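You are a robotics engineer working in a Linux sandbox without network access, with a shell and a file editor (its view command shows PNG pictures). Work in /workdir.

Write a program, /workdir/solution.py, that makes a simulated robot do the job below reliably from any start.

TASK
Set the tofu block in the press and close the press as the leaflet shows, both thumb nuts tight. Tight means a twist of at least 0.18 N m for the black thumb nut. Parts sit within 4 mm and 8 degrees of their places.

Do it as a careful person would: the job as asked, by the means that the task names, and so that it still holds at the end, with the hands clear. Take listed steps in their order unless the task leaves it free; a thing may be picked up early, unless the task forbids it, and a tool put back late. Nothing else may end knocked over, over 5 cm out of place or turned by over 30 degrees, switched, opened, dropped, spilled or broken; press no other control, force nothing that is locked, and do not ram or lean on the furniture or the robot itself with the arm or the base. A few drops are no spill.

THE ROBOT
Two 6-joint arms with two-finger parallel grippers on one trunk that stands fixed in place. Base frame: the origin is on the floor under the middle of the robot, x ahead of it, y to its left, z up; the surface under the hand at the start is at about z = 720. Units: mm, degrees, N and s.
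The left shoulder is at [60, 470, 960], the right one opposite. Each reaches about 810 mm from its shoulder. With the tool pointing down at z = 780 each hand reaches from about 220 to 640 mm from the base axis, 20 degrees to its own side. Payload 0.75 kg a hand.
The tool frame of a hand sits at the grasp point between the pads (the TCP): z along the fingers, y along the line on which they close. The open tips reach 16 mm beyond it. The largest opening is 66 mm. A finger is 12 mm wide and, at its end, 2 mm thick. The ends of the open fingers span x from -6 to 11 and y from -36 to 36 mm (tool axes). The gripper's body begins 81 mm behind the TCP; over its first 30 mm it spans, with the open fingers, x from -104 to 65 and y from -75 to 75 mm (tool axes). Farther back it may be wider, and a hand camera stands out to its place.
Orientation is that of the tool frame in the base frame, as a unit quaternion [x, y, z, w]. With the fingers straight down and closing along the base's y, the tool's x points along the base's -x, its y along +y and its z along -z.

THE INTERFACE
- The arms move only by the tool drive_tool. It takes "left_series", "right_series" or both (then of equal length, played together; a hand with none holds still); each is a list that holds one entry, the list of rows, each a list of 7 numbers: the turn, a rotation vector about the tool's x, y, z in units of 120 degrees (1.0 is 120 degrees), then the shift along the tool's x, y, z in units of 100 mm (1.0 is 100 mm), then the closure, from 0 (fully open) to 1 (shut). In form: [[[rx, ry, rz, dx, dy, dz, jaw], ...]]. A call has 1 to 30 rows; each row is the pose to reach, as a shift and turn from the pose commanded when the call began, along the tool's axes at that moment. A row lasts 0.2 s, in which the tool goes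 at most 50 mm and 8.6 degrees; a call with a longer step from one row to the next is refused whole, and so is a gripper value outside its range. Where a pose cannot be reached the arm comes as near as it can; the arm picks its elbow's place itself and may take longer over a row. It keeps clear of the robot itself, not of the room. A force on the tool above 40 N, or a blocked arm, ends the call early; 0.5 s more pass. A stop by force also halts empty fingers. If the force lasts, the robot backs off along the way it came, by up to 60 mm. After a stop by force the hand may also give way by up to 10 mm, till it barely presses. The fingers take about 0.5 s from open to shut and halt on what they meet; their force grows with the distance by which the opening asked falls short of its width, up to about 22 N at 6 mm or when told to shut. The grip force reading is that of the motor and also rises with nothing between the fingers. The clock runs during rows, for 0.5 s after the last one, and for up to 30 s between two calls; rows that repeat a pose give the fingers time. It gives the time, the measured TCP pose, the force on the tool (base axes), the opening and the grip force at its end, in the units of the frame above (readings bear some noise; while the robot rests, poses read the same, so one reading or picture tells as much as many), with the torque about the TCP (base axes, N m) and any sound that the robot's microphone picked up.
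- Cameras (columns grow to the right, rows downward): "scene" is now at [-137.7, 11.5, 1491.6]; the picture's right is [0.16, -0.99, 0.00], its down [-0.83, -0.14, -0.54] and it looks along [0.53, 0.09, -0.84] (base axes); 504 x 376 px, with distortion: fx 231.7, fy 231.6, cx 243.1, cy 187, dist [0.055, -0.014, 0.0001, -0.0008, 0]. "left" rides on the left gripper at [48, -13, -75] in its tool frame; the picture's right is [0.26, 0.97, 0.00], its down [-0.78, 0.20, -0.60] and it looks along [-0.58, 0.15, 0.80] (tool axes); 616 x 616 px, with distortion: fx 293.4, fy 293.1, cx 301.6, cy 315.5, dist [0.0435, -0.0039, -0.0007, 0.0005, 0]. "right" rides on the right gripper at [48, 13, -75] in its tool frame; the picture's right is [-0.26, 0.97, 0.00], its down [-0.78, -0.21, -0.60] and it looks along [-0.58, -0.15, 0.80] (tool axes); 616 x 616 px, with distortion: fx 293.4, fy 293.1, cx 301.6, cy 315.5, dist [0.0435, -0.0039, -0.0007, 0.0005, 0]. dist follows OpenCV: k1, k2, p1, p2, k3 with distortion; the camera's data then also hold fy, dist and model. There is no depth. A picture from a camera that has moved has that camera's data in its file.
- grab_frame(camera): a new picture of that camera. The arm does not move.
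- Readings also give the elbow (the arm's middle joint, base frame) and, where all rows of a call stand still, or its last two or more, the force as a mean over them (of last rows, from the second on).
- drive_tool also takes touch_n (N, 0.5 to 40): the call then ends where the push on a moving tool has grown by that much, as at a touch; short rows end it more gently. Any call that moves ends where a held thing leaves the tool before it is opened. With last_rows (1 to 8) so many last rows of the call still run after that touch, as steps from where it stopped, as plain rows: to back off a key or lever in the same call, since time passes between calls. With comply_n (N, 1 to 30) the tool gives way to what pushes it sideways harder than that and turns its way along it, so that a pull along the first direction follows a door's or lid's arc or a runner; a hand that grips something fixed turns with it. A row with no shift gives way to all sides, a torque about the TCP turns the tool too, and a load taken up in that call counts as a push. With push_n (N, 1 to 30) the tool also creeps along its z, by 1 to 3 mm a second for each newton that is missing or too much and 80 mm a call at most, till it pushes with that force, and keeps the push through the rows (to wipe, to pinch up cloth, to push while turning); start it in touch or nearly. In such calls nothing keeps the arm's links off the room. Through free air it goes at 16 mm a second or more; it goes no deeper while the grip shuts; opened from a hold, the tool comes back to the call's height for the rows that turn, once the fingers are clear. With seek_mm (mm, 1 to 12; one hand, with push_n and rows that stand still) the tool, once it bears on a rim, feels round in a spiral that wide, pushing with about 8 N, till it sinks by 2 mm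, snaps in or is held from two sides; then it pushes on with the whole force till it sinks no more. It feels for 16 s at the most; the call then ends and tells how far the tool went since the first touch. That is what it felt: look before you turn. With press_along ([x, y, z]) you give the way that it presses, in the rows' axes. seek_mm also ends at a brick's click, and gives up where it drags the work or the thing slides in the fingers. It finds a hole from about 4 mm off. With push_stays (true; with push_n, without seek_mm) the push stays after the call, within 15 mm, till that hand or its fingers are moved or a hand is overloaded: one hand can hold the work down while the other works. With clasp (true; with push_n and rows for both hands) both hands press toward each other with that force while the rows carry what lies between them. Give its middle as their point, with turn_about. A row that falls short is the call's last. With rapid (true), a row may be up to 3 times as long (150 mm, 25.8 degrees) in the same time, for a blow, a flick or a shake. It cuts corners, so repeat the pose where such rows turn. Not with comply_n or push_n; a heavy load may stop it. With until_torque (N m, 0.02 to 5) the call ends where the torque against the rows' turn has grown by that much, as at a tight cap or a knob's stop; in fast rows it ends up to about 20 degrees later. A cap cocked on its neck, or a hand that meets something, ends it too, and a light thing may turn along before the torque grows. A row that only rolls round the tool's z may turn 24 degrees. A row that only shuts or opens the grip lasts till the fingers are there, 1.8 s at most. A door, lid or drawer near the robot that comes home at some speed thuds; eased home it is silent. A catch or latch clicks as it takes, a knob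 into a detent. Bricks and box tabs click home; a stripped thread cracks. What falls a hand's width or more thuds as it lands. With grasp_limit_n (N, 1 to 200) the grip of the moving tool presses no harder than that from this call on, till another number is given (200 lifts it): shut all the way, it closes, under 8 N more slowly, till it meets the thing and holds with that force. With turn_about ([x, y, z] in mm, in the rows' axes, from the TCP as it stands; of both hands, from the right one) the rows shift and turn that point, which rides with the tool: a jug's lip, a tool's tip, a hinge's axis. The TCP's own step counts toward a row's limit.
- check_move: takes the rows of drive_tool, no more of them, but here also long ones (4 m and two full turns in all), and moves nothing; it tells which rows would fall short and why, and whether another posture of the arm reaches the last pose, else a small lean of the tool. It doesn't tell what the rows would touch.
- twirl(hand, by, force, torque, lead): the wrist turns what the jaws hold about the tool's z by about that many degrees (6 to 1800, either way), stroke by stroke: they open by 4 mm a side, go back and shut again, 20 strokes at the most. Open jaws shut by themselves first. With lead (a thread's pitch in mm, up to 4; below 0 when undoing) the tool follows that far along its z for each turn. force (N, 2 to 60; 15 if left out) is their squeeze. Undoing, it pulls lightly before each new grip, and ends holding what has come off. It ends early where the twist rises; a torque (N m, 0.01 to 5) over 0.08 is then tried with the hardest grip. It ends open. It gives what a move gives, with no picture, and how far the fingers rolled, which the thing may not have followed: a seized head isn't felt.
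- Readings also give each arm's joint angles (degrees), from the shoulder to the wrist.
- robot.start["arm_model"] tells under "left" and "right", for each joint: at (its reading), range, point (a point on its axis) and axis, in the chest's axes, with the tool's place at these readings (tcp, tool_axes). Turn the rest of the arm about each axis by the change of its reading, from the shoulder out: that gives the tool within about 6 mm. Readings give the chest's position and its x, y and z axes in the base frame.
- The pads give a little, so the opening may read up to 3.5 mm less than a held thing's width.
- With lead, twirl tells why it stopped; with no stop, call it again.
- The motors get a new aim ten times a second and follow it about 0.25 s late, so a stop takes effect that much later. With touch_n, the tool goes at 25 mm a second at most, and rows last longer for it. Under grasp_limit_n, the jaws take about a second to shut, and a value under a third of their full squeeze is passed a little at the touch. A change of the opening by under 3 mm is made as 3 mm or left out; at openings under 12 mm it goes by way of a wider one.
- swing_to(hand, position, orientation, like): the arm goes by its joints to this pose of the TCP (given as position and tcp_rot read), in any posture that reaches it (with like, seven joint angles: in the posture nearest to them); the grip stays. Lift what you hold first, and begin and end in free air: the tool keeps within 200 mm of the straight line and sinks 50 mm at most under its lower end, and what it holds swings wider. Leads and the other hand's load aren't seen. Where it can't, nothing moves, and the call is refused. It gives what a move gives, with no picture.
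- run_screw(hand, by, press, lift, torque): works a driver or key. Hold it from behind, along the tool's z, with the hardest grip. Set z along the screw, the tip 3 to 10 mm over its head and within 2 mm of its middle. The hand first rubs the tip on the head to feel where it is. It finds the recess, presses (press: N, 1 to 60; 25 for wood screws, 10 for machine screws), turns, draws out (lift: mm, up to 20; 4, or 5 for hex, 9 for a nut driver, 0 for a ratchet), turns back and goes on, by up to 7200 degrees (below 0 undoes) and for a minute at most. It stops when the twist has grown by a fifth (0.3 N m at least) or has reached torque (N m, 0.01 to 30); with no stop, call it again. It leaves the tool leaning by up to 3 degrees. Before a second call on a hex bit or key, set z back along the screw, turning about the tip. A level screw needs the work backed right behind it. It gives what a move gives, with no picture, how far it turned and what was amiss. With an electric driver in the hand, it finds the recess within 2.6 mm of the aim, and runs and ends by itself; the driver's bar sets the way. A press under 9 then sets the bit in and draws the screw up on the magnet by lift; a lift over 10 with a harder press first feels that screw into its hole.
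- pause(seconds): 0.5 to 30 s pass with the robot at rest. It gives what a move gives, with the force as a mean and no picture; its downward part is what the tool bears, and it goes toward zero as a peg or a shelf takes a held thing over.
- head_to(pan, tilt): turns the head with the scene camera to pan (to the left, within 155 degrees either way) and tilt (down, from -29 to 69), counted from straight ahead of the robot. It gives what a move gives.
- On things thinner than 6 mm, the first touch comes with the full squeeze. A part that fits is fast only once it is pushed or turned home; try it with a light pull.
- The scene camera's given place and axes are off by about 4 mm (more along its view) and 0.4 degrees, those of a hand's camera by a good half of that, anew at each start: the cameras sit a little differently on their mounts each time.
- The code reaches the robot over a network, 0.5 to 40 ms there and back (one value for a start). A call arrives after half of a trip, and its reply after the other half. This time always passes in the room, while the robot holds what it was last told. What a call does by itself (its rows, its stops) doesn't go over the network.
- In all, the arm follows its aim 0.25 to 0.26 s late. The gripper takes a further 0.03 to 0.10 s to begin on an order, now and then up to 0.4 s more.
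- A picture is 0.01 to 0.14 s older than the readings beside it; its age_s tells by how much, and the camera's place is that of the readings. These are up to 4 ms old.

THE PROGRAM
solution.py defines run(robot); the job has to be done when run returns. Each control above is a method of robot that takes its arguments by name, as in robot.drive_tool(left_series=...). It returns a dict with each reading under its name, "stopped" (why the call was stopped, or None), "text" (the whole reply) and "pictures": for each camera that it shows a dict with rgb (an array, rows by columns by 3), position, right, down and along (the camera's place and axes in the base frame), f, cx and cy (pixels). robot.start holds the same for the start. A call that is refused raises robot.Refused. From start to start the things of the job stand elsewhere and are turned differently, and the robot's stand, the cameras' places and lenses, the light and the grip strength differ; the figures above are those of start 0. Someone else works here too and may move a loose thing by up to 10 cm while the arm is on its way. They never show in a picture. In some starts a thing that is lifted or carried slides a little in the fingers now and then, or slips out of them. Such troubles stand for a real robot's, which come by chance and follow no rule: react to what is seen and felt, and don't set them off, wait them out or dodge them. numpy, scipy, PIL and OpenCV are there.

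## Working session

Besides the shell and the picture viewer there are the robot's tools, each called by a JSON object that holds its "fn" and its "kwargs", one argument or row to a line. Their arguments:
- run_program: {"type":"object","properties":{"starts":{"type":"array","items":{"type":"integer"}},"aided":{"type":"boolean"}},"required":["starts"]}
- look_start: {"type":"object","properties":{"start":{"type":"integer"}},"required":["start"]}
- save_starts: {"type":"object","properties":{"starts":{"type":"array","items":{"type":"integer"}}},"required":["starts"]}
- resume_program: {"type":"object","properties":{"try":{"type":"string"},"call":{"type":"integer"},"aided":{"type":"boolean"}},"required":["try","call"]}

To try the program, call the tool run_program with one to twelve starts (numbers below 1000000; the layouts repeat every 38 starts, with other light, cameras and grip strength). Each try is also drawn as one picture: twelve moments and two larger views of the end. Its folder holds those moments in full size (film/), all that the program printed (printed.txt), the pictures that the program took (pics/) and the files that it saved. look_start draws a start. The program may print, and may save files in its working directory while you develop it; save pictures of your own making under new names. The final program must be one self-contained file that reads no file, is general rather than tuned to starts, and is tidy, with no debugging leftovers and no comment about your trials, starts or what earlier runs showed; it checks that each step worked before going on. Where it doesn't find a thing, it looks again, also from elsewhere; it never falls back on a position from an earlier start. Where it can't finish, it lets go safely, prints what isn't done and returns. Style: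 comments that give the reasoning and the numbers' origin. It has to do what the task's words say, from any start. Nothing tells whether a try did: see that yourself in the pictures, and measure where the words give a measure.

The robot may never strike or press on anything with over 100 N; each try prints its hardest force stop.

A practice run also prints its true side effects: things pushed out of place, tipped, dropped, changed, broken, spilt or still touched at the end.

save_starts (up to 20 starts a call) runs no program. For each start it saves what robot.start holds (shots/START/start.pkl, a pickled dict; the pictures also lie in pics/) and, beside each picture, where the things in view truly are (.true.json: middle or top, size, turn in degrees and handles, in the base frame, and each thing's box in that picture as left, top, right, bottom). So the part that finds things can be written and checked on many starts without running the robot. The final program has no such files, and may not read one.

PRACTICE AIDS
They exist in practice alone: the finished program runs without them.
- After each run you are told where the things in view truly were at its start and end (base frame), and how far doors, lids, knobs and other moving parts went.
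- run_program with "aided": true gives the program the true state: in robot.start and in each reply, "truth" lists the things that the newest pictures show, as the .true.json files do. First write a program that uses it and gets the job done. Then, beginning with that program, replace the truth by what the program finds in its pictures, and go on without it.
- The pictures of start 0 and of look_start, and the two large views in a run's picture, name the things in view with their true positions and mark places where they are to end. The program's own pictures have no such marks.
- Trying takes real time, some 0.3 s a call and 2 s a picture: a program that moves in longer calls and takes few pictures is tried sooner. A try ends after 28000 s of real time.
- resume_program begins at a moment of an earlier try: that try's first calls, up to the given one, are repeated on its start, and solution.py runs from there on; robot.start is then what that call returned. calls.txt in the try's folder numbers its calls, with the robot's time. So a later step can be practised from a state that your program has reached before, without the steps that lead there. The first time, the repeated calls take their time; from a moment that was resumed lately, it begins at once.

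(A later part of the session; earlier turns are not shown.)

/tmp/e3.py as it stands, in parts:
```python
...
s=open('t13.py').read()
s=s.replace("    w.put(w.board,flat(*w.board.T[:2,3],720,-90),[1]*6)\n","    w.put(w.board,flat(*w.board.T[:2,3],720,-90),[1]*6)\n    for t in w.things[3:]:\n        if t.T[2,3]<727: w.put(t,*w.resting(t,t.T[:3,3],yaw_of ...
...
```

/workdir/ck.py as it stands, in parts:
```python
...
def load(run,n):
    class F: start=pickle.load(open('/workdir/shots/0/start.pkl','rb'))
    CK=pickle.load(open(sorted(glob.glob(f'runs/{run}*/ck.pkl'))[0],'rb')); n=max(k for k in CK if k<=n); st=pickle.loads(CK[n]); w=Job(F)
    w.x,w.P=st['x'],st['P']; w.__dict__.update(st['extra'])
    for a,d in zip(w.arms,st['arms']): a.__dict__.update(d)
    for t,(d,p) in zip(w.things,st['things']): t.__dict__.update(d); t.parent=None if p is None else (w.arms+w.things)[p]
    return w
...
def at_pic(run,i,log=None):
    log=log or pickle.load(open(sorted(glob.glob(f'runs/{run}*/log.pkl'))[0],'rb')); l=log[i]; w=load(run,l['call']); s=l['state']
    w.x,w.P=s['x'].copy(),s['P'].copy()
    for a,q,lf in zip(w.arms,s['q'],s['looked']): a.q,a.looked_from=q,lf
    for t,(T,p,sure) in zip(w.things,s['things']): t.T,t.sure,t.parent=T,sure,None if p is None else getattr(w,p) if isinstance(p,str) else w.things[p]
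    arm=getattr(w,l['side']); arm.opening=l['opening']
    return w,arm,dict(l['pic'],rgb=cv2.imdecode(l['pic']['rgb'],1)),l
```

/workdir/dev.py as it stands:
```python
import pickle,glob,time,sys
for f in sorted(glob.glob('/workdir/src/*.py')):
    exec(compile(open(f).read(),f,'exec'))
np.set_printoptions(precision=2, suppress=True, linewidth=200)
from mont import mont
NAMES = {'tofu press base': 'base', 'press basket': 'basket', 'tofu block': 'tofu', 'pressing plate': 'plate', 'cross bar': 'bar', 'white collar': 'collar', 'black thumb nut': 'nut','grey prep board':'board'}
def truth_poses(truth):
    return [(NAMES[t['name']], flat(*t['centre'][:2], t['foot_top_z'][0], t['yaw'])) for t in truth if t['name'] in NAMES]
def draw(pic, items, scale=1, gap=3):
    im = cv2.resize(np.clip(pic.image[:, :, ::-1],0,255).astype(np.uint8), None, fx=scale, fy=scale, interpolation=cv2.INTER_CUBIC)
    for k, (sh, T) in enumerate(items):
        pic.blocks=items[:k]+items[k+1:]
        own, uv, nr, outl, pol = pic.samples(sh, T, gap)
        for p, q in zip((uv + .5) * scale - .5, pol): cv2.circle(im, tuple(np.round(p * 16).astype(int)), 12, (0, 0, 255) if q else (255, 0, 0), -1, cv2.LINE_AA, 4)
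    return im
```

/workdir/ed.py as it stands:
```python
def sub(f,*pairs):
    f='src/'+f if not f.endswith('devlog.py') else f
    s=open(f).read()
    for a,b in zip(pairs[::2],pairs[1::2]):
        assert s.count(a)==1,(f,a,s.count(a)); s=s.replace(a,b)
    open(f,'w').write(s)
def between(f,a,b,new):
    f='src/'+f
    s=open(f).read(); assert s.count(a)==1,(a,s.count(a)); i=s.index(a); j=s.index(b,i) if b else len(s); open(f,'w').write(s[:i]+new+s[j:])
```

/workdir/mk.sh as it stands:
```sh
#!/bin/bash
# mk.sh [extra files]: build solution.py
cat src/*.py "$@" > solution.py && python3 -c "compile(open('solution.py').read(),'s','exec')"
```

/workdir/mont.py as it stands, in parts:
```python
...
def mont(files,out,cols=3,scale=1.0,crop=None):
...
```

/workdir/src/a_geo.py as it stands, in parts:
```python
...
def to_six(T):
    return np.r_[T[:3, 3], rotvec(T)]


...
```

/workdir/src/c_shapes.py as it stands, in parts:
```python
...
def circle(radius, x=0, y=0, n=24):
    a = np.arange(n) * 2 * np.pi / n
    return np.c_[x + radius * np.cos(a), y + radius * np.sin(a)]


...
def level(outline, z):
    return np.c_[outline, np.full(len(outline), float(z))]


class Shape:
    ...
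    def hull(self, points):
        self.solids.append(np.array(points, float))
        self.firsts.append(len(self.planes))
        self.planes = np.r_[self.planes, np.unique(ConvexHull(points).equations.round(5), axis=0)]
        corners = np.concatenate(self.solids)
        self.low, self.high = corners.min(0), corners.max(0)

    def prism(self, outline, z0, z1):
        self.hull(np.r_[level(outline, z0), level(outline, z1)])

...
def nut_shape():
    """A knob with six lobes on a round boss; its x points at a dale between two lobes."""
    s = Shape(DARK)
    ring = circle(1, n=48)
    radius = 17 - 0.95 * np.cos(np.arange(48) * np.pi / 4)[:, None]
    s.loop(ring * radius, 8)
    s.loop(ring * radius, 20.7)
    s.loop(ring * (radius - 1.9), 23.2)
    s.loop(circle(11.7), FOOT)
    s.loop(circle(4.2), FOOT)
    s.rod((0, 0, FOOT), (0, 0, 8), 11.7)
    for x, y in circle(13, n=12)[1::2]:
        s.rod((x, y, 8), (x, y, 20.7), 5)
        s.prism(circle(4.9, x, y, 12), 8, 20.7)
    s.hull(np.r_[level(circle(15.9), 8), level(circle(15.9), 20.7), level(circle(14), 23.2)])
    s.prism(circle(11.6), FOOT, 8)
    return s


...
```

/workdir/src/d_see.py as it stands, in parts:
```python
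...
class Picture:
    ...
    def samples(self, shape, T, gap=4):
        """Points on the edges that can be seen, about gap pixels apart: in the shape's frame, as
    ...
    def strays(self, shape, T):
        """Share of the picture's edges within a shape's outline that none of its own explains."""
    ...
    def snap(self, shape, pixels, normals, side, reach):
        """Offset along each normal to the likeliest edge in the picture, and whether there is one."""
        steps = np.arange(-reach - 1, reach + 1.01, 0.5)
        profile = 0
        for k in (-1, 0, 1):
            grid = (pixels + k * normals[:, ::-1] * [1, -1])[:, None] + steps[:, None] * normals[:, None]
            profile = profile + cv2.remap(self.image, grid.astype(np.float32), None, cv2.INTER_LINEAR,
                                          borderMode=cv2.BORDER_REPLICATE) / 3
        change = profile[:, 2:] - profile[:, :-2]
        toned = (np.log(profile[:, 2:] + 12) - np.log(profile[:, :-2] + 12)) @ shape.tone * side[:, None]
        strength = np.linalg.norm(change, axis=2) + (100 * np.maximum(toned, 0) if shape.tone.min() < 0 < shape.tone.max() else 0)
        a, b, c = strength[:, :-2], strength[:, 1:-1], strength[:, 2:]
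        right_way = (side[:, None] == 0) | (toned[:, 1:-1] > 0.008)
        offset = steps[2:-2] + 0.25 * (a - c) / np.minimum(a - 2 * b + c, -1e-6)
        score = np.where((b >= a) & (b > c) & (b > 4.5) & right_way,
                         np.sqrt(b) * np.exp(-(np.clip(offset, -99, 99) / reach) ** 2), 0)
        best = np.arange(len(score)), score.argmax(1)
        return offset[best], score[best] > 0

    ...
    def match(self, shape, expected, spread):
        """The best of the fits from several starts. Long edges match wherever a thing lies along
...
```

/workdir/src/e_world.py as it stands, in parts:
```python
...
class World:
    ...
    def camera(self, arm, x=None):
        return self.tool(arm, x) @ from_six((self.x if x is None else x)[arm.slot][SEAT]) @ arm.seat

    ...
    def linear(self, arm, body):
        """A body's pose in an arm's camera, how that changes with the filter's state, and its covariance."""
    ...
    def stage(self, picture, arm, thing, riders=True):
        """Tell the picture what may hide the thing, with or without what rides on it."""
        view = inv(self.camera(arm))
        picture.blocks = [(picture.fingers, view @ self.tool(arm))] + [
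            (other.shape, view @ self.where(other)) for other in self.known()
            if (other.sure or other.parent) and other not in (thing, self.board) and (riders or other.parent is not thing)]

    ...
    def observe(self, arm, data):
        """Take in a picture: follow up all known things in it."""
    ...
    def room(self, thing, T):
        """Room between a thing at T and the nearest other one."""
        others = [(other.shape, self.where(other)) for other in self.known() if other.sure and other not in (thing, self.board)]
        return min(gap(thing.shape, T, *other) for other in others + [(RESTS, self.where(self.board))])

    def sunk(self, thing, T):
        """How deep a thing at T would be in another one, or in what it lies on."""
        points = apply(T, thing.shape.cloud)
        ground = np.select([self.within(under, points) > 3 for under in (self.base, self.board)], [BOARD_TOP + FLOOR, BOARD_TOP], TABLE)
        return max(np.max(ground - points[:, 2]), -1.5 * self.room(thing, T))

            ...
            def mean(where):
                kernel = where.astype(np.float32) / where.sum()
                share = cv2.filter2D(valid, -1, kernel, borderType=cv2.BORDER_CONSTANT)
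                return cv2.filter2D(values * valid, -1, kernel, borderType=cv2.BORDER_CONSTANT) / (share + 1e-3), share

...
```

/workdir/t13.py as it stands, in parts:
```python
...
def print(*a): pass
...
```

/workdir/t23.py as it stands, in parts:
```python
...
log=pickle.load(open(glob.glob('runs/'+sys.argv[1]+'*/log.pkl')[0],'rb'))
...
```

```bash
cd /workdir; sed -n 1,50p runs/035_start13/out.txt | cut -c1-200; echo; awk '/^-- call 4[0-9][0-9]/{p=1} p' runs/035_start20/out.txt | cut -c1-260 | head -70
```

```text
-- call 0 t 0
  pic0 [11] l z961 base0.93 boar0.83 bar0.68! plat0.99 bask0.75 nut0.82 nut0.78 coll0.91
  pic1 [13] l z971 base0.95 boar1.00 tofu0.97 bask0.93
  pic2 [15] l z982 base0.96 boar0.97 plat0.81 tofu0.96 bask0.98
  pic3 [20] r z999 base0.78 boar0.73 bar0.99 plat0.97 tofu0.87 bask0.74 nut0.91 nut0.91 coll0.77
  pic4 [22] r z1000 base0.85 boar0.72 bar0.95 plat0.92 tofu0.98 bask0.75 nut0.83 nut0.75 coll0.82 coll0.88
  pic5 [24] r z961 base0.97 boar0.97 bar0.80 plat0.59! nut0.89 nut0.78 coll0.91
  pic6 [26] r z968 base1.00 boar0.94 bar0.95 nut0.89
  pic7 [28] r z981 boar0.96 bar0.97 nut0.70 coll0.81 coll0.85
-- call 28 t 54.5
== install basket left 2 [-34.  32.  43. 180.  -0.   0.]
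  pic8 [31] l z863 base0.94 boar0.71 bask0.99 nut0.83
  pic9 [34] l z802 base1.00 boar1.00 bask0.01!
== SETBACK the basket is not as it was
-- call 40 t 71.6
== install basket left 6 [ 34.  32.  43.   0. 180.   0.]
  pic10 [43] l z861 boar0.80 tofu0.99 bask0.01!
== SETBACK the basket is not as it was
-- call 48 t 84.7
== install basket left 8 [ 34. -32.  43.   0. 180.   0.]
  pic11 [50] l z861 boar0.94 tofu1.00 bask0.04!
== SETBACK the basket is not as it was
-- call 55 t 94.2
== install basket left 5 [-34. -32.  43. 180.  -0.   0.]
  pic12 [58] l z863 base0.91 boar0.86 tofu1.00 bask0.99 nut0.85
  pic13 [61] l z800 boar0.99 bask0.98
   sink [0.14 0.01] 1.0
   gripped 2.1 22.3
  pic14 [65] l z800 boar0.98 bask0.95 | held [ -33.7  -31.6   42.1 -179.7   -0.1   -0. ] rel [260.1  36.1  28.5  29.8   0.2] true [259.  36.  28.  30.]
  pic15 [68] l z816 base1.00 boar0.62 plat0.97 bask0.92 | held [ -33.7  -31.6   42.2 -179.7   -0.    -0.1] rel [-1.2  2.8 44.9  0.3  0. ] true [-3.  3. 46.  0.]
  pic16 [70] l z794 base0.96 boar0.65 plat0.96 bask0.96 | held [ -33.8  -31.5   42.2 -179.7    0.    -0.2] rel [ 0.4  0.7 22.7  0.   0.3] true [-2.  1. 24.  0.]
   sink [3.04 6.11] 8.7
  pic17 [72] l z783 base1.00 boar0.87 plat0.90 bask0.95 | held [-33.4 -31.1  42.3 178.1  -0.7  -1.8] rel [-5.3 -2.9 13.7  0.4  3. ] true [-5. -2. 12.  0.]
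  pic18 [74] l z797 base1.00 boar0.60! plat0.95 bask0.93 | held [-33.3 -31.4  42.3 179.8  -0.   -2.5] rel [-2.  -0.3 24.5 -0.6  1.7] true [-2. -1. 25. -1.]
   sink [0.7  1.22] 2.5
  pic19 [76] l z778 base1.00 boar0.85 plat0.86 bask0.95 | held [-33.3 -31.5  42.4 179.9   0.1  -2.4] rel [-0.2 -0.5  6.6 -0.   0. ] true [0. 0. 8. 0.]
  pic20 [80] l z839 base0.89 boar0.77 plat0.98 tofu0.99 bask0.99
-- call 80 t 138.4
== seated basket [  -0.4   -0.5   -0.5    0.     0.  -179.9]
-- call 80 t 138.4
== install tofu left 25 [  2.   0.  31.   0. 180.   0.]
  pic21 [82] l z851 boar0.72 tofu0.99
  pic22 [84] l z791 boar0.42! tofu0.99
   sink [1.4  1.27] 2.5
   gripped 46.8 5.6
  pic23 [88] l z791 boar0.34! tofu0.90 | held [   3.    -0.4   31.8   -0.  -179.1   -2.4] rel [234.7 134.5  29.6 -41.7   2.2] true [235. 135.  30. -42.]
  pic24 [90] l z842 base0.93 boar0.84 plat0.96 tofu0.89 bask1.00 | held [   2.8   -0.4   31.8    0.  -179.3   -3.2] rel [ 0.6  1.  81.2 -0.2  0.3] true [ 1.  1. 82.  0.]
  pic25 [92] l z821 base0.86 boar0.87 plat0.89 tofu0.84 bask0.94 | held [   2.8   -0.4   31.8    0.  -179.5   -3.6] rel [-1.1  0.4 60.4  0.2  0. ] true [-1.  1. 61.  0.]
   sink [ 0.99 -3.13] -1.1
  pic26 [94] l z802 base0.87 boar0.92 plat0.97 tofu0.91 bask0.98 | held [   2.8   -0.4   31.8    0.  -179.6   -3.9] rel [ 0.6 -0.  40.8  0.1  0. ] true [ 1.  0. 42.  0.]

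-- call 401 t 843.8
== search nut
  pic115 [406] r z914 base1.00 boar0.85 nut0.25! || nut est [ 489. -258.  745.   58.] true [[490, -260, 745, 90], [311, -98, 740, 0]]
  pic116 [411] r z916 base0.84 boar0.76 bar0.86 plat0.73 bask0.86 nut0.46! coll0.96 || nut est [ 489. -258.  745.   58.] true [[490, -260, 745, 90], [311, -98, 740, 0]]
  pic117 [416] r z913 boar0.89 nut0.37! || nut est [ 489. -258.  745.   58.] true [[490, -260, 745, 90], [311, -98, 740, 0]]
  pic118 [418] r z914 boar0.86 || nut est None true [[490, -260, 745, 90], [311, -98, 740, 0]]
  pic119 [420] r z913 boar0.98 || nut est None true [[490, -260, 745, 90], [311, -98, 740, 0]]
  pic120 [422] r z916 base0.98 boar0.77 || nut est None true [[490, -260, 745, 90], [311, -98, 740, 0]]
-- call 422 t 935.5
== aside nut right 0 [286. -47. 728.]
  pic121 [424] r z839 base0.86 boar0.86 bar0.99 plat0.40! bask0.84 nut0.83 coll0.97 || nut est [ 492. -255.  744.   91.] true [[490, -260, 745, 90], [311, -98, 740, 0]]
  pic122 [427] r z777 base0.87 boar0.83 bar1.00 plat0.68 bask0.91 nut0.88 || nut est [ 492. -255.  744.   91.] true [[490, -260, 745, 90], [311, -98, 740, 0]]
   sink [ 0.97 -0.68] 1.8
   gripped 30.4 25.6
  pic123 [431] r z780 base0.86 boar0.77 bar0.98 plat0.89 bask0.91 nut0.81 | held [  -1.1    0.    21.2   -0.8 -179.3   -0.1] rel [-151.    97.4   28.6    2.6    0.5] true [-151.   97.   30.    2.] || nut est [ 492. -255.  744.   91.] true [[490, -260, 745, 90]
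  pic124 [433] r z781 base0.89 boar0.82 nut0.80 | held [  -1.1   -0.    21.3   -0.7 -179.3   -0.2] rel [-102.9  120.3   29.5    2.2    0.3] true [-103.  120.   31.    2.] || nut est [ 492. -255.  744.   91.] true [[490, -260, 745, 90], [288, -49, 771, 0]]
  pic125 [435] r z758 base0.83 boar0.84 nut0.82 | held [  -1.1   -0.    21.3   -0.7 -179.3   -0.1] rel [-103.5  121.1    7.4    2.4    0.1] true [-103.  121.    8.    2.] || nut est [ 492. -255.  744.   91.] true [[490, -260, 745, 90], [287, -49, 749, 0]]
   sink [0.54 1.58] 9.7
  pic126 [437] r z750 base0.67 boar0.82 nut0.82 | held [  -1.1   -0.    21.2   -0.7 -179.4   -0. ] rel [-104.   121.1   -1.3    2.4    0. ] true [-104.  121.    0.    2.] || nut est [ 492. -255.  744.   91.] true [[490, -260, 745, 90], [287, -50, 740, 0]]
  pic127 [441] r z812 base0.92 boar0.86 bar1.00 plat0.85 bask0.94 nut0.84 coll1.00 || nut est [ 492. -255.  744.   91.] true [[490, -260, 745, 90], [287, -50, 740, 0]]
-- call 441 t 980.7
== install nut left 0 [  0.   0.  22. 156. -90.   0.]
  pic128 [446] l z839 base1.00 boar0.86 nut0.88 || nut est [ 492. -255.  744.   91.] true [[490, -260, 745, 90], [287, -50, 740, 0]]
  pic129 [449] l z778 base1.00 boar0.76 nut0.86 || nut est [ 492. -255.  744.   91.] true [[490, -260, 745, 90], [287, -50, 740, 0]]
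   sink [ 1.58 -3.  ] 1.4
   gripped 30.4 25.8
  pic130 [453] l z778 base1.00 boar0.52! nut0.87 | held [   0.4   -0.6   18.4 -155.7   90.2    0.1] rel [-103.   121.8   30.2    2.3    0.2] true [-103.  122.   31.    2.] || nut est [ 492. -255.  744.   91.] true [[490, -260, 745, 90], [286, -49, 771, 0]]
   [455] sound ['heard: thud']
== DROP nut from [351.  52. 883.] tilt 3
== SETBACK dropped 6
  pic131 [459] l z963 base0.96 boar0.94 bar0.78 plat0.79 bask0.97 nut-0.12! nut0.61! coll1.00 || nut est [351.  52. 747.   0.] true [[490, -260, 745, 90], [329, 15, 740, 0]] || nut est [ 492. -255.  744.   91.] true [[490, -260, 745, 90], [329, 15, 740, 0]]
-- call 463 t 1044.5
== install nut left 31 [  0.   0.  22.   0. 180.   0.]
  pic132 [466] l z847 base0.96 boar0.91 bar0.98 plat0.69 bask0.96 nut0.81 coll0.95 || nut est [328.  19. 742.   1.] true [[490, -260, 745, 90], [329, 15, 740, 0]] || nut est [ 491. -254.  745.   89.] true [[490, -260, 745, 90], [329, 15, 740, 0]]
  pic133 [469] l z777 base0.99 boar0.98 bar0.86 plat0.95 bask1.00 nut0.61! || nut est [328.  19. 742.   1.] true [[490, -260, 745, 90], [329, 15, 740, 0]] || nut est [ 491. -254.  745.   89.] true [[490, -260, 745, 90], [329, 15, 740, 0]]
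== SETBACK the nut is not as it was
-- call 475 t 1077.5
== search nut
  pic134 [477] l z913 base0.95 boar0.89 bar0.97 plat0.39! bask0.99 nut0.79 nut0.95 coll1.00 coll0.98 || nut est [328.  19. 742.   1.] true [[490, -260, 745, 90], [329, 15, 740, 0]] || nut est [ 491. -255.  745.   89.] true [[490, -260, 745, 90], [329, 15, 740,
-- call 477 t 1081.9
== aside nut left 42 [286.  13. 728.]
  pic135 [479] l z840 base0.96 boar0.99 bar0.94 plat0.64 bask1.00 nut0.54! coll0.97 || nut est [328.  19. 742.   1.] true [[490, -260, 745, 90], [329, 15, 740, 0]] || nut est [ 491. -255.  745.   89.] true [[490, -260, 745, 90], [329, 15, 740, 0]]
== SETBACK the nut is not as it was
-- call 484 t 1122.4
== search nut
  pic136 [486] l z913 base0.95 boar0.88 bar0.97 plat0.51! bask0.99 nut0.77 nut0.94 coll1.00 coll0.98 || nut est [328.  19. 742.   1.] true [[490, -260, 745, 90], [329, 15, 740, 0]] || nut est [ 491. -255.  745.   89.] true [[490, -260, 745, 90], [329, 15, 740,
-- call 486 t 1124.7
== aside nut right 43 [286.  13. 728.]
  pic137 [489] r z839 base0.91 boar0.97 bar0.99 plat0.42! bask0.96 nut0.55! nut0.88 coll0.94 || nut est [328.  19. 742.   1.] true [[490, -260, 745, 90], [329, 15, 740, 0]] || nut est [ 491. -256.  744.   89.] true [[490, -260, 745, 90], [329, 15, 740, 0]]
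== SETBACK the nut is not as it was
-- call 494 t 1170.6
== search nut
  pic138 [497] l z914 base0.95 boar0.90 bar0.95 plat0.47! bask1.00 nut0.81 nut0.95 coll1.00 coll0.98 || nut est [328.  19. 742.   1.] true [[490, -260, 745, 90], [329, 15, 740, 0]] || nut est [ 491. -256.  744.   89.] true [[490, -260, 745, 90], [329, 15, 740,
-- call 497 t 1177.7
== aside nut left 48 [286.  13. 728.]
  pic139 [499] l z838 base0.95 boar0.90 bar0.93 plat0.51! bask0.98 nut0.57! coll0.95 || nut est [328.  19. 742.   1.] true [[490, -260, 745, 90], [329, 15, 740, 0]] || nut est [ 491. -256.  744.   89.] true [[490, -260, 745, 90], [329, 15, 740, 0]]
== SETBACK the nut is not as it was
the nut is not in its place; the nut is not in its place; a nut is not tight; a nut is not tight
```

```bash
cd /workdir; export OMP_NUM_THREADS=1; python3 show.py 035_start13 3 0.7 "[8,9,10,11,12,13]" 1; cp v/a.png v/b.png; python3 show.py 035_start20 3 1.6 "[132,133,134,135,137,139]" 1 180,180,450,450; cat t39.py
```

```text
"""t39.py RUN idx tumbled-indices [v]: replay observe+review"""
from ck import *
run=sys.argv[1]; log=pickle.load(open(sorted(glob.glob(f'runs/{run}*/log.pkl'))[0],'rb')); ims=[]; V=len(sys.argv)>4
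_m,_b,_f,_c=World.measure,World.blobs,World.find,World.candidates; IN=[0]
def measure(self,picture,arm,body,shape,start=None,least=0.62):
    T0=self.where(body); r=_m(self,picture,arm,body,shape,start,least)
    if V and IN[0]: print('      try',to_six(T0)[:3].round(),'tilt %.0f'%tilt_of(T0),'matched %.2f'%body.matched,r)
    return r
def blobs(self,*a):
    r=_b(self,*a)
    if V: print('     blobs',[(round(float(s),2),p[:2].round().tolist()) for s,p in r])
    return r
def find(self,pic,arm,t):
    IN[0]=1; t0=time.process_time(); r=_f(self,pic,arm,t); IN[0]=0
    print('   find',self.things.index(t),t.kind,'T' if t.tumbled else '',r,'%.0fs'%(time.process_time()-t0),r and ('%.2f'%t.matched,apply(self.where(t),(t.shape.low+t.shape.high)/2).round(),round(tilt_of(self.where(t))))); return r
World.measure,World.blobs,World.find=measure,blobs,find
for i in eval(sys.argv[2]):
    w,arm,data,l=at_pic(run,i,log)
    for k,t in enumerate(w.things): t.tumbled=l['state']['tumbled'][k] if 'tumbled' in l['state'] else k in eval(sys.argv[3])
    print(i,[(w.things.index(t),None if t.T is None else w.where(t)[:3,3].round().tolist(),t.sure) for t in w.things[6:]],[np.r_[u['centre'],u['tilt']].astype(int).tolist() for u in l['truth'] or [] if NAMES.get(u['name']) in('collar','nut')])
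    pic=w.observe(arm,data); print('   seen',' '.join('%s%.2f%s'%(t.kind[:4],t.matched,'' if t.seen else '!') for t in w.known() if t.matched)); w.review(pic,arm); C=inv(w.camera(arm))
    im=cv2.rotate(draw(pic,[(o.shape,C@w.where(o)) for o in w.known() if o is not w.board]+[(pic.fingers,C@w.tool(arm))],1,5),cv2.ROTATE_180)
    cv2.putText(im,str(i),(5,25),0,0.9,(0,255,255),2); ims.append(im)
mont(ims[:6],'v/a.png',3,1)
```

View /workdir/v/b.png

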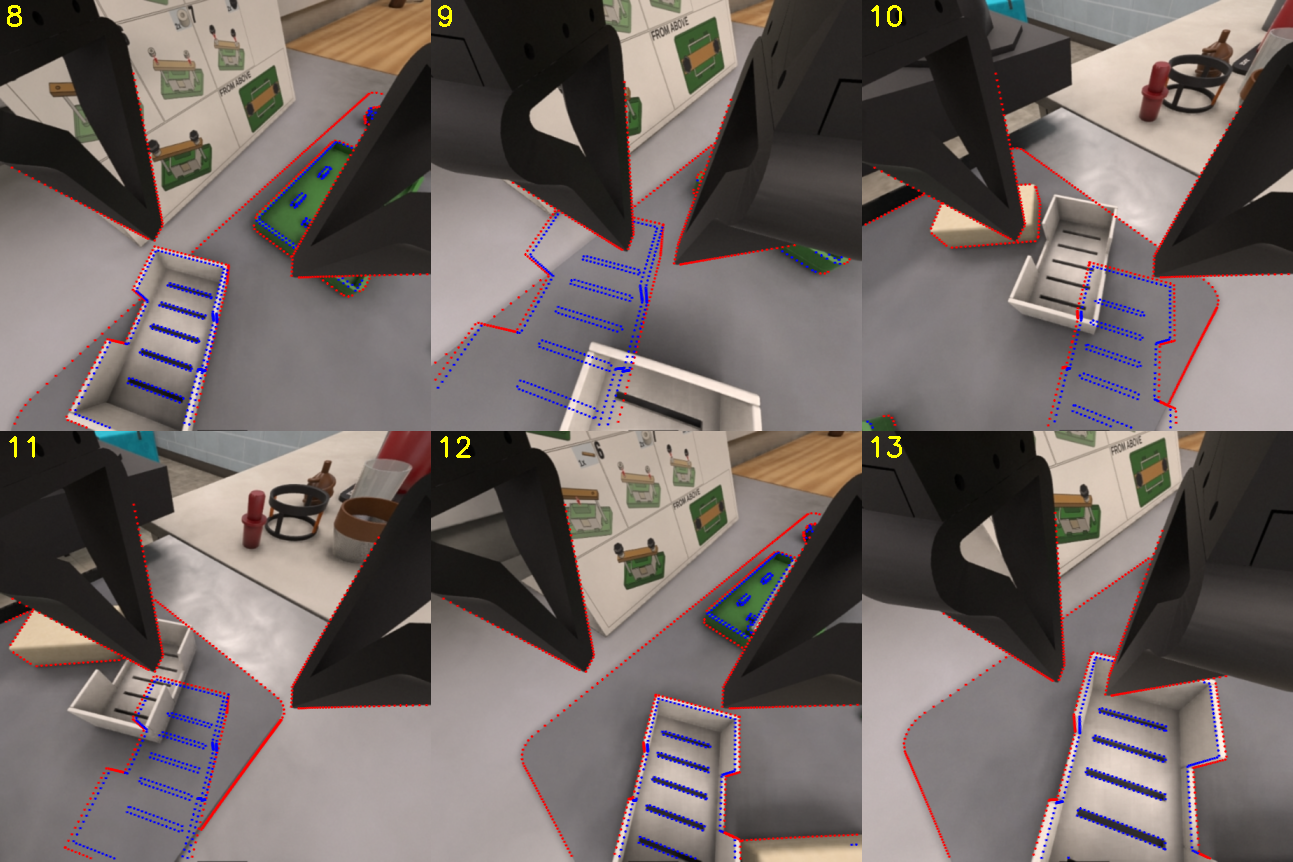

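View /workdir/v/a.png

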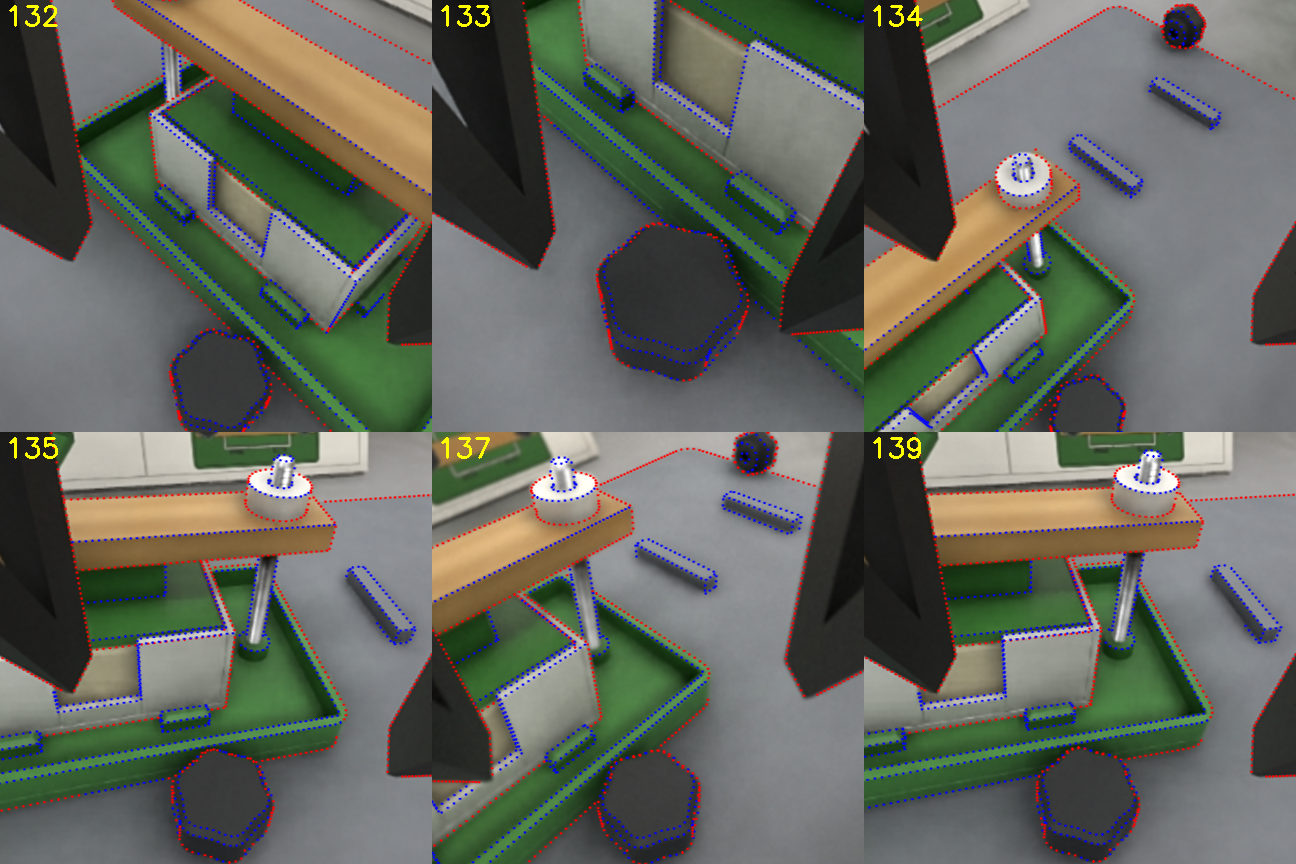

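```bash
cd /workdir; export OMP_NUM_THREADS=1; cat > t51.py <<'E'
from ck import *
run='035_start20'; log=pickle.load(open(f'runs/{run}/log.pkl','rb')); ims=[]
for i in (132,133,135,137,139):
    w,arm,data,l=at_pic(run,i,log)
    for k,t in enumerate(w.things): t.tumbled=l['state']['tumbled'][k]
    pic=w.observe(arm,data); n=w.nuts[0]; w.stage(pic,arm,n)
    T,rate,spread=w.linear(arm,n); r=pic.match(n.shape,T,spread); T=r[0]
    print(i,'raw %.2f strays %.2f sunk %.1f'%(r[2],pic.strays(n.shape,T),w.sunk(n,w.camera(arm)@T)),to_six(w.camera(arm)@T).round(1),'room',w.room(n,w.camera(arm)@T))
    own,px,nr,outl,side=pic.samples(n.shape,T,3); off,found=pic.snap(n.shape,px,nr,side,2)
    good=found&(np.abs(off)<0.7+0.2*pic.focal[0]/T[2,3])
    c=px.mean(0).astype(int); S=6; im=cv2.resize(np.clip(pic.image[c[1]-55:c[1]+55,c[0]-55:c[0]+55,::-1]*1.8,0,255).astype(np.uint8),None,fx=S,fy=S,interpolation=cv2.INTER_CUBIC)
    for p,g,f,o in zip(px,good,found,outl): cv2.circle(im,tuple(((p-c+55+.5)*S).astype(int)),3 if o else 2,(0,255,0) if g else (0,255,255) if f else (0,0,255),-1)
    ims.append(cv2.rotate(im,cv2.ROTATE_180))
mont(ims[1:],'v/a.png',2,1)
E
python3 t51.py
```

```text
132 raw 0.82 strays 0.00 sunk -1.3 [327.9  18.7 729.8  -0.5  -0.2  32.2] room 3.01297523954004
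133 raw 0.61 strays 0.00 sunk -1.1 [327.8  18.7 729.6  -0.6  -0.1  32. ] room 3.029449376627099
135 raw 0.54 strays 0.00 sunk -1.0 [327.8  18.6 729.5  -0.6  -0.   32. ] room 3.0158507053168506
137 raw 0.55 strays 0.00 sunk -0.9 [327.7  18.4 729.4  -0.6  -0.   32. ] room 3.0446256208656166
139 raw 0.57 strays 0.00 sunk -0.8 [327.7  18.4 729.4  -0.6   0.2  31.7] room 3.014839869874592
```

View /workdir/v/a.png

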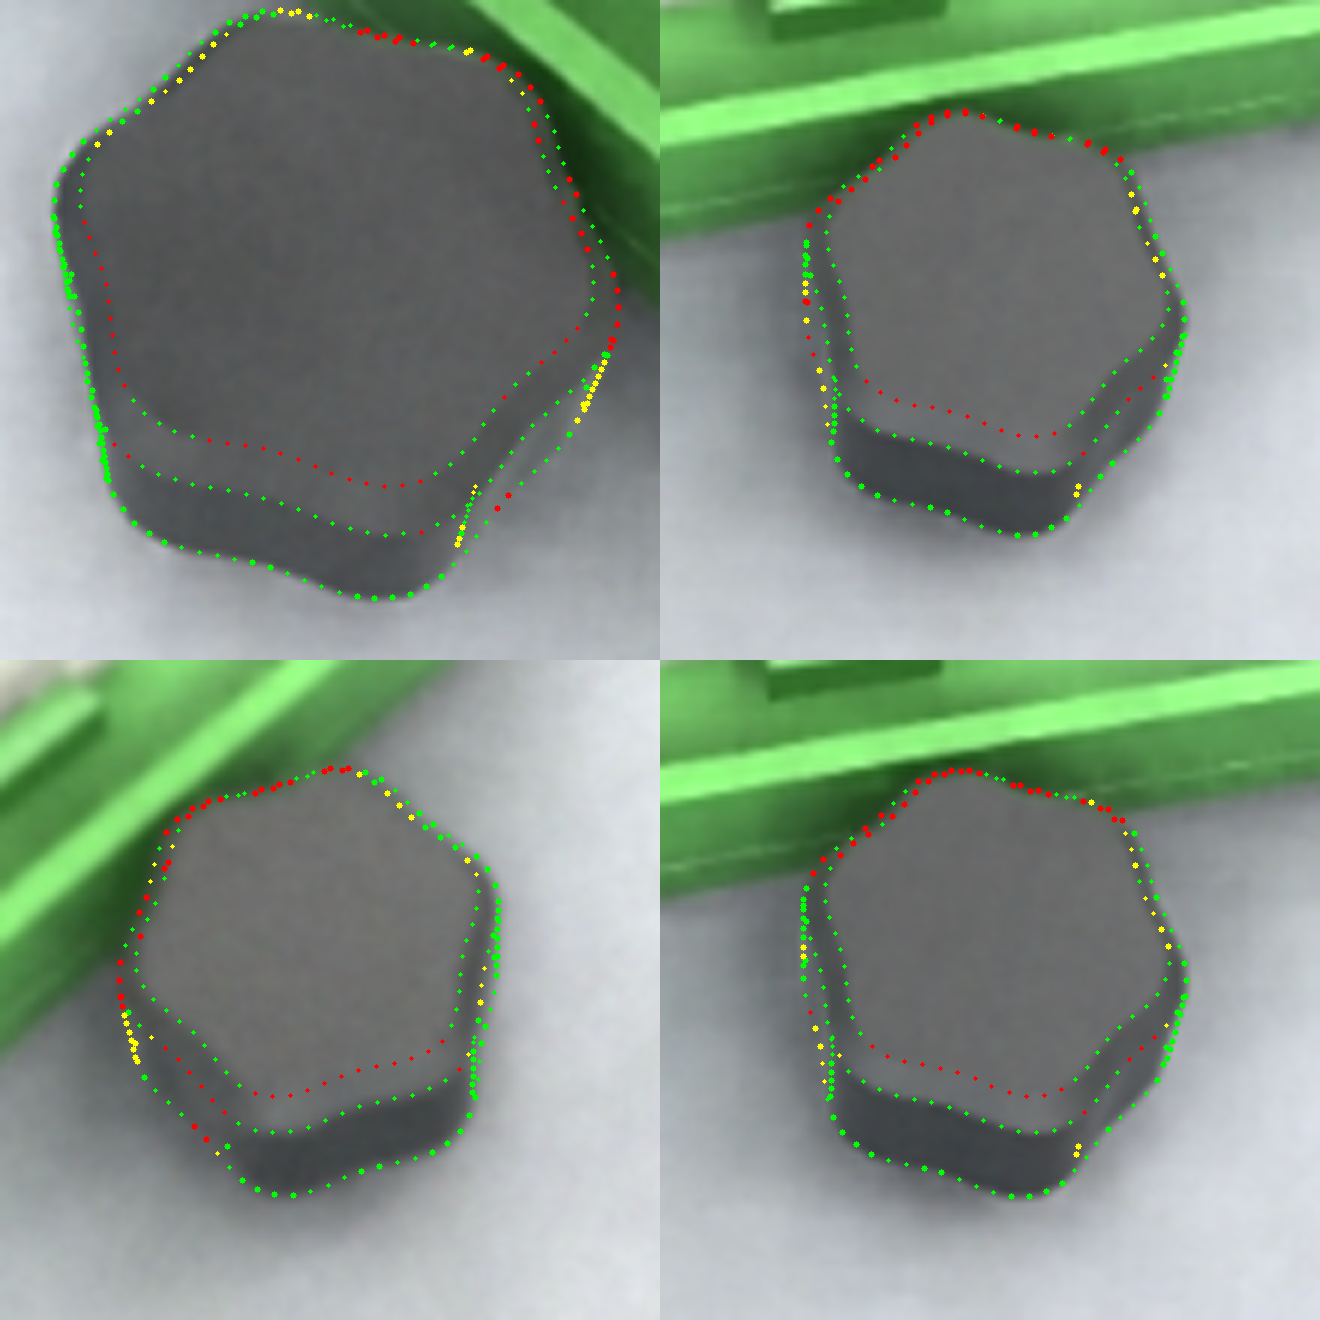

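```bash
cd /workdir; cp -r src src_bak7; cat dev.py | head -30; cat t41.py; python3 - <<'E'
from ed import *
sub('c_shapes.py','''        s.prism(circle(4.9, x, y, 12), 8, 20.7)
''','''        s.hull(np.r_[level(circle(4.9, x, y, 12), 8), level(circle(4.9, x, y, 12), 20.7), level(circle(3, x, y, 12), 23.2)])
''')
sub('d_see.py','''        strength = np.linalg.norm(change, axis=2) + (100 * np.maximum(toned, 0) if shape.tone.min() < 0 < shape.tone.max() else 0)
''','''        strength = np.linalg.norm(change, axis=2)
        if np.ptp(shape.tone):
            strength += 100 * np.maximum(toned, 0)
        else:                                               # black or white: before a colour, the loss of hue tells as well
            hue = cv2.remap(self.hue, (pixels[:, None] + steps[:, None] * normals[:, None]).astype(np.float32), None, cv2.INTER_LINEAR)
            toned = np.maximum(toned, (hue[:, :-2] - hue[:, 2:]) * side[:, None] - 0.03)
''')
E
./mk.sh; export OMP_NUM_THREADS=1; python3 t51.py
```

```text
import pickle,glob,time,sys
for f in sorted(glob.glob('/workdir/src/*.py')):
    exec(compile(open(f).read(),f,'exec'))
np.set_printoptions(precision=2, suppress=True, linewidth=200)
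from mont import mont
NAMES = {'tofu press base': 'base', 'press basket': 'basket', 'tofu block': 'tofu', 'pressing plate': 'plate', 'cross bar': 'bar', 'white collar': 'collar', 'black thumb nut': 'nut','grey prep board':'board'}
def truth_poses(truth):
    return [(NAMES[t['name']], flat(*t['centre'][:2], t['foot_top_z'][0], t['yaw'])) for t in truth if t['name'] in NAMES]
def draw(pic, items, scale=1, gap=3):
    im = cv2.resize(np.clip(pic.image[:, :, ::-1],0,255).astype(np.uint8), None, fx=scale, fy=scale, interpolation=cv2.INTER_CUBIC)
    for k, (sh, T) in enumerate(items):
        pic.blocks=items[:k]+items[k+1:]
        own, uv, nr, outl, pol = pic.samples(sh, T, gap)
        for p, q in zip((uv + .5) * scale - .5, pol): cv2.circle(im, tuple(np.round(p * 16).astype(int)), 12, (0, 0, 255) if q else (255, 0, 0), -1, cv2.LINE_AA, 4)
    return im
"""t41.py part nparts [v] : tumbled-find evaluation"""
from ck import *
CASES=[('031_start1','basket',[23,24,25,26,27,28,30,33]),('031_start5','nut',[101,102,103,104,105,107]),('032_start14','plate',[49,50,51]),('032_start14','nut',[97,98,99,102,103,107,108,113,119,120]),
('032_start17','basket',[16,17,18]),('032_start17','nut',[100,101,102,108,113,120,121,125,126]),('032_start19','basket',[27,28]),('032_start19','bar',[61,62,63]),('032_start19','collar',[74,75,76,77,78,79,80,81,82,83,84,86,87,88,89,92,93,94,97,98]),
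('031_start11','collar',[64,65,66]),('032_start20','collar',[68,69,70,71,77,78,81]),('032_start22','collar',[74,75,76,77,88]),('032_start22','plate',[44,45,46,47]),('032_start22','bar',[57,58,59,60]),('032_start20','bar',[55,56,57,58]),('032_start22','tofu',[29,30,31,32])]
if len(sys.argv)>3 and sys.argv[3]!='-': CASES=eval(sys.argv[3])
V=len(sys.argv)>4
_m=World.measure
def measure(self,picture,arm,body,shape,start=None,least=0.62):
    T0=self.where(body); r=_m(self,picture,arm,body,shape,start,least)
    if V and least>1: print('      try',apply(T0,(shape.low+shape.high)/2).round(),'tilt %.0f'%tilt_of(T0),'doubt %.1f'%np.sqrt(np.trace(self.P[body.slot,body.slot][3:,3:])),'matched %.2f'%body.matched)
    return r
World.measure=measure
n=0; tot=Counter()
for run,kind,idx in CASES:
    log=pickle.load(open(sorted(glob.glob(f'runs/{run}*/log.pkl'))[0],'rb'))
    for i in idx:
        n+=1
        if n%int(sys.argv[2])!=int(sys.argv[1]): continue
        w,arm,data,l=at_pic(run,i,log)
        if any(t.parent in w.arms for t in w.things): continue
        tr=[u for u in l['truth'] or [] if NAMES.get(u['name'])==kind and u['centre'][2]<790]
        ts=[t for t in w.things if t.kind==kind and not (t.post and t.sure)]
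        for o in w.things: o.tumbled=False; o.width=56
        for t in ts: t.T=None; t.sure=False; t.parent=None; t.tumbled=True; t.seen=False; t.matched=0; t.post=None
        pic=w.observe(arm,data); C=inv(w.camera(arm)); s=''
        B=[u for u in l['truth'] or [] if NAMES.get(u['name'])=='board'] or BB; BB=B; Tb=flat(*B[0]['centre'][:2],720,B[0]['yaw']); Wb=w.where(w.board); Tb=min((Tb@flat(0,0,0,a) for a in (0,90,180,270)),key=lambda T:abs(wrap(yaw_of(T)-yaw_of(Wb))))
        tr=[dict(u,centre=apply(Wb@inv(Tb),u['centre'])) for u in tr]
        vis=[u for u in tr if pic.inside(pic.project(apply(C,u['centre'])),25) and np.linalg.norm(apply(C,u['centre']))<330]
        for t in ts:
            t0=time.process_time(); ok=w.find(pic,arm,t)
            if not ok: s+=' none'; break
            c=apply(w.where(t),(t.shape.low+t.shape.high)/2); u=min(tr,key=lambda u:np.linalg.norm(u['centre']-c),default=None)
            if u is None or np.linalg.norm(u['centre']-c)>15: s+=' GHOST %s %.2f'%(np.r_[c,tilt_of(w.where(t))].round(),t.matched); tot['ghost']+=1; continue
            a,b=tilt_of(w.where(t)),u['tilt']
            if kind in('collar','bar','tofu'): a,b=min(a,180-a),min(b,180-b)
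            good=np.linalg.norm(u['centre']-c)<4 and abs(a-b)<8; tot['good' if good else 'bad']+=1
            s+=' %s d%s tilt %.0f/%.0f m%.2f %.0fs;'%('ok' if good else 'BAD',(c-u['centre']).round(),a,b,t.matched,time.process_time()-t0)
        tot['vis']+=len(vis); print(run,kind,i,'vis',len(vis),s,flush=True)
print(tot)
132 raw 0.84 strays 0.00 sunk -1.3 [327.9  18.7 729.8  -0.5  -0.2  32.2] room 3.0134561980959162
133 raw 0.74 strays 0.00 sunk -1.1 [327.8  18.7 729.6  -0.5  -0.   32. ] room 3.0345559918141447
135 raw 0.78 strays 0.00 sunk -0.9 [327.8  18.6 729.4  -0.5   0.1  32. ] room 3.029648395805097
137 raw 0.70 strays 0.01 sunk -0.8 [327.7  18.3 729.3  -0.6   0.   32.1] room 3.0602553642779924
139 raw 0.80 strays 0.00 sunk -0.7 [327.7  18.4 729.3  -0.5   0.3  31.7] room 3.000724851195784
```

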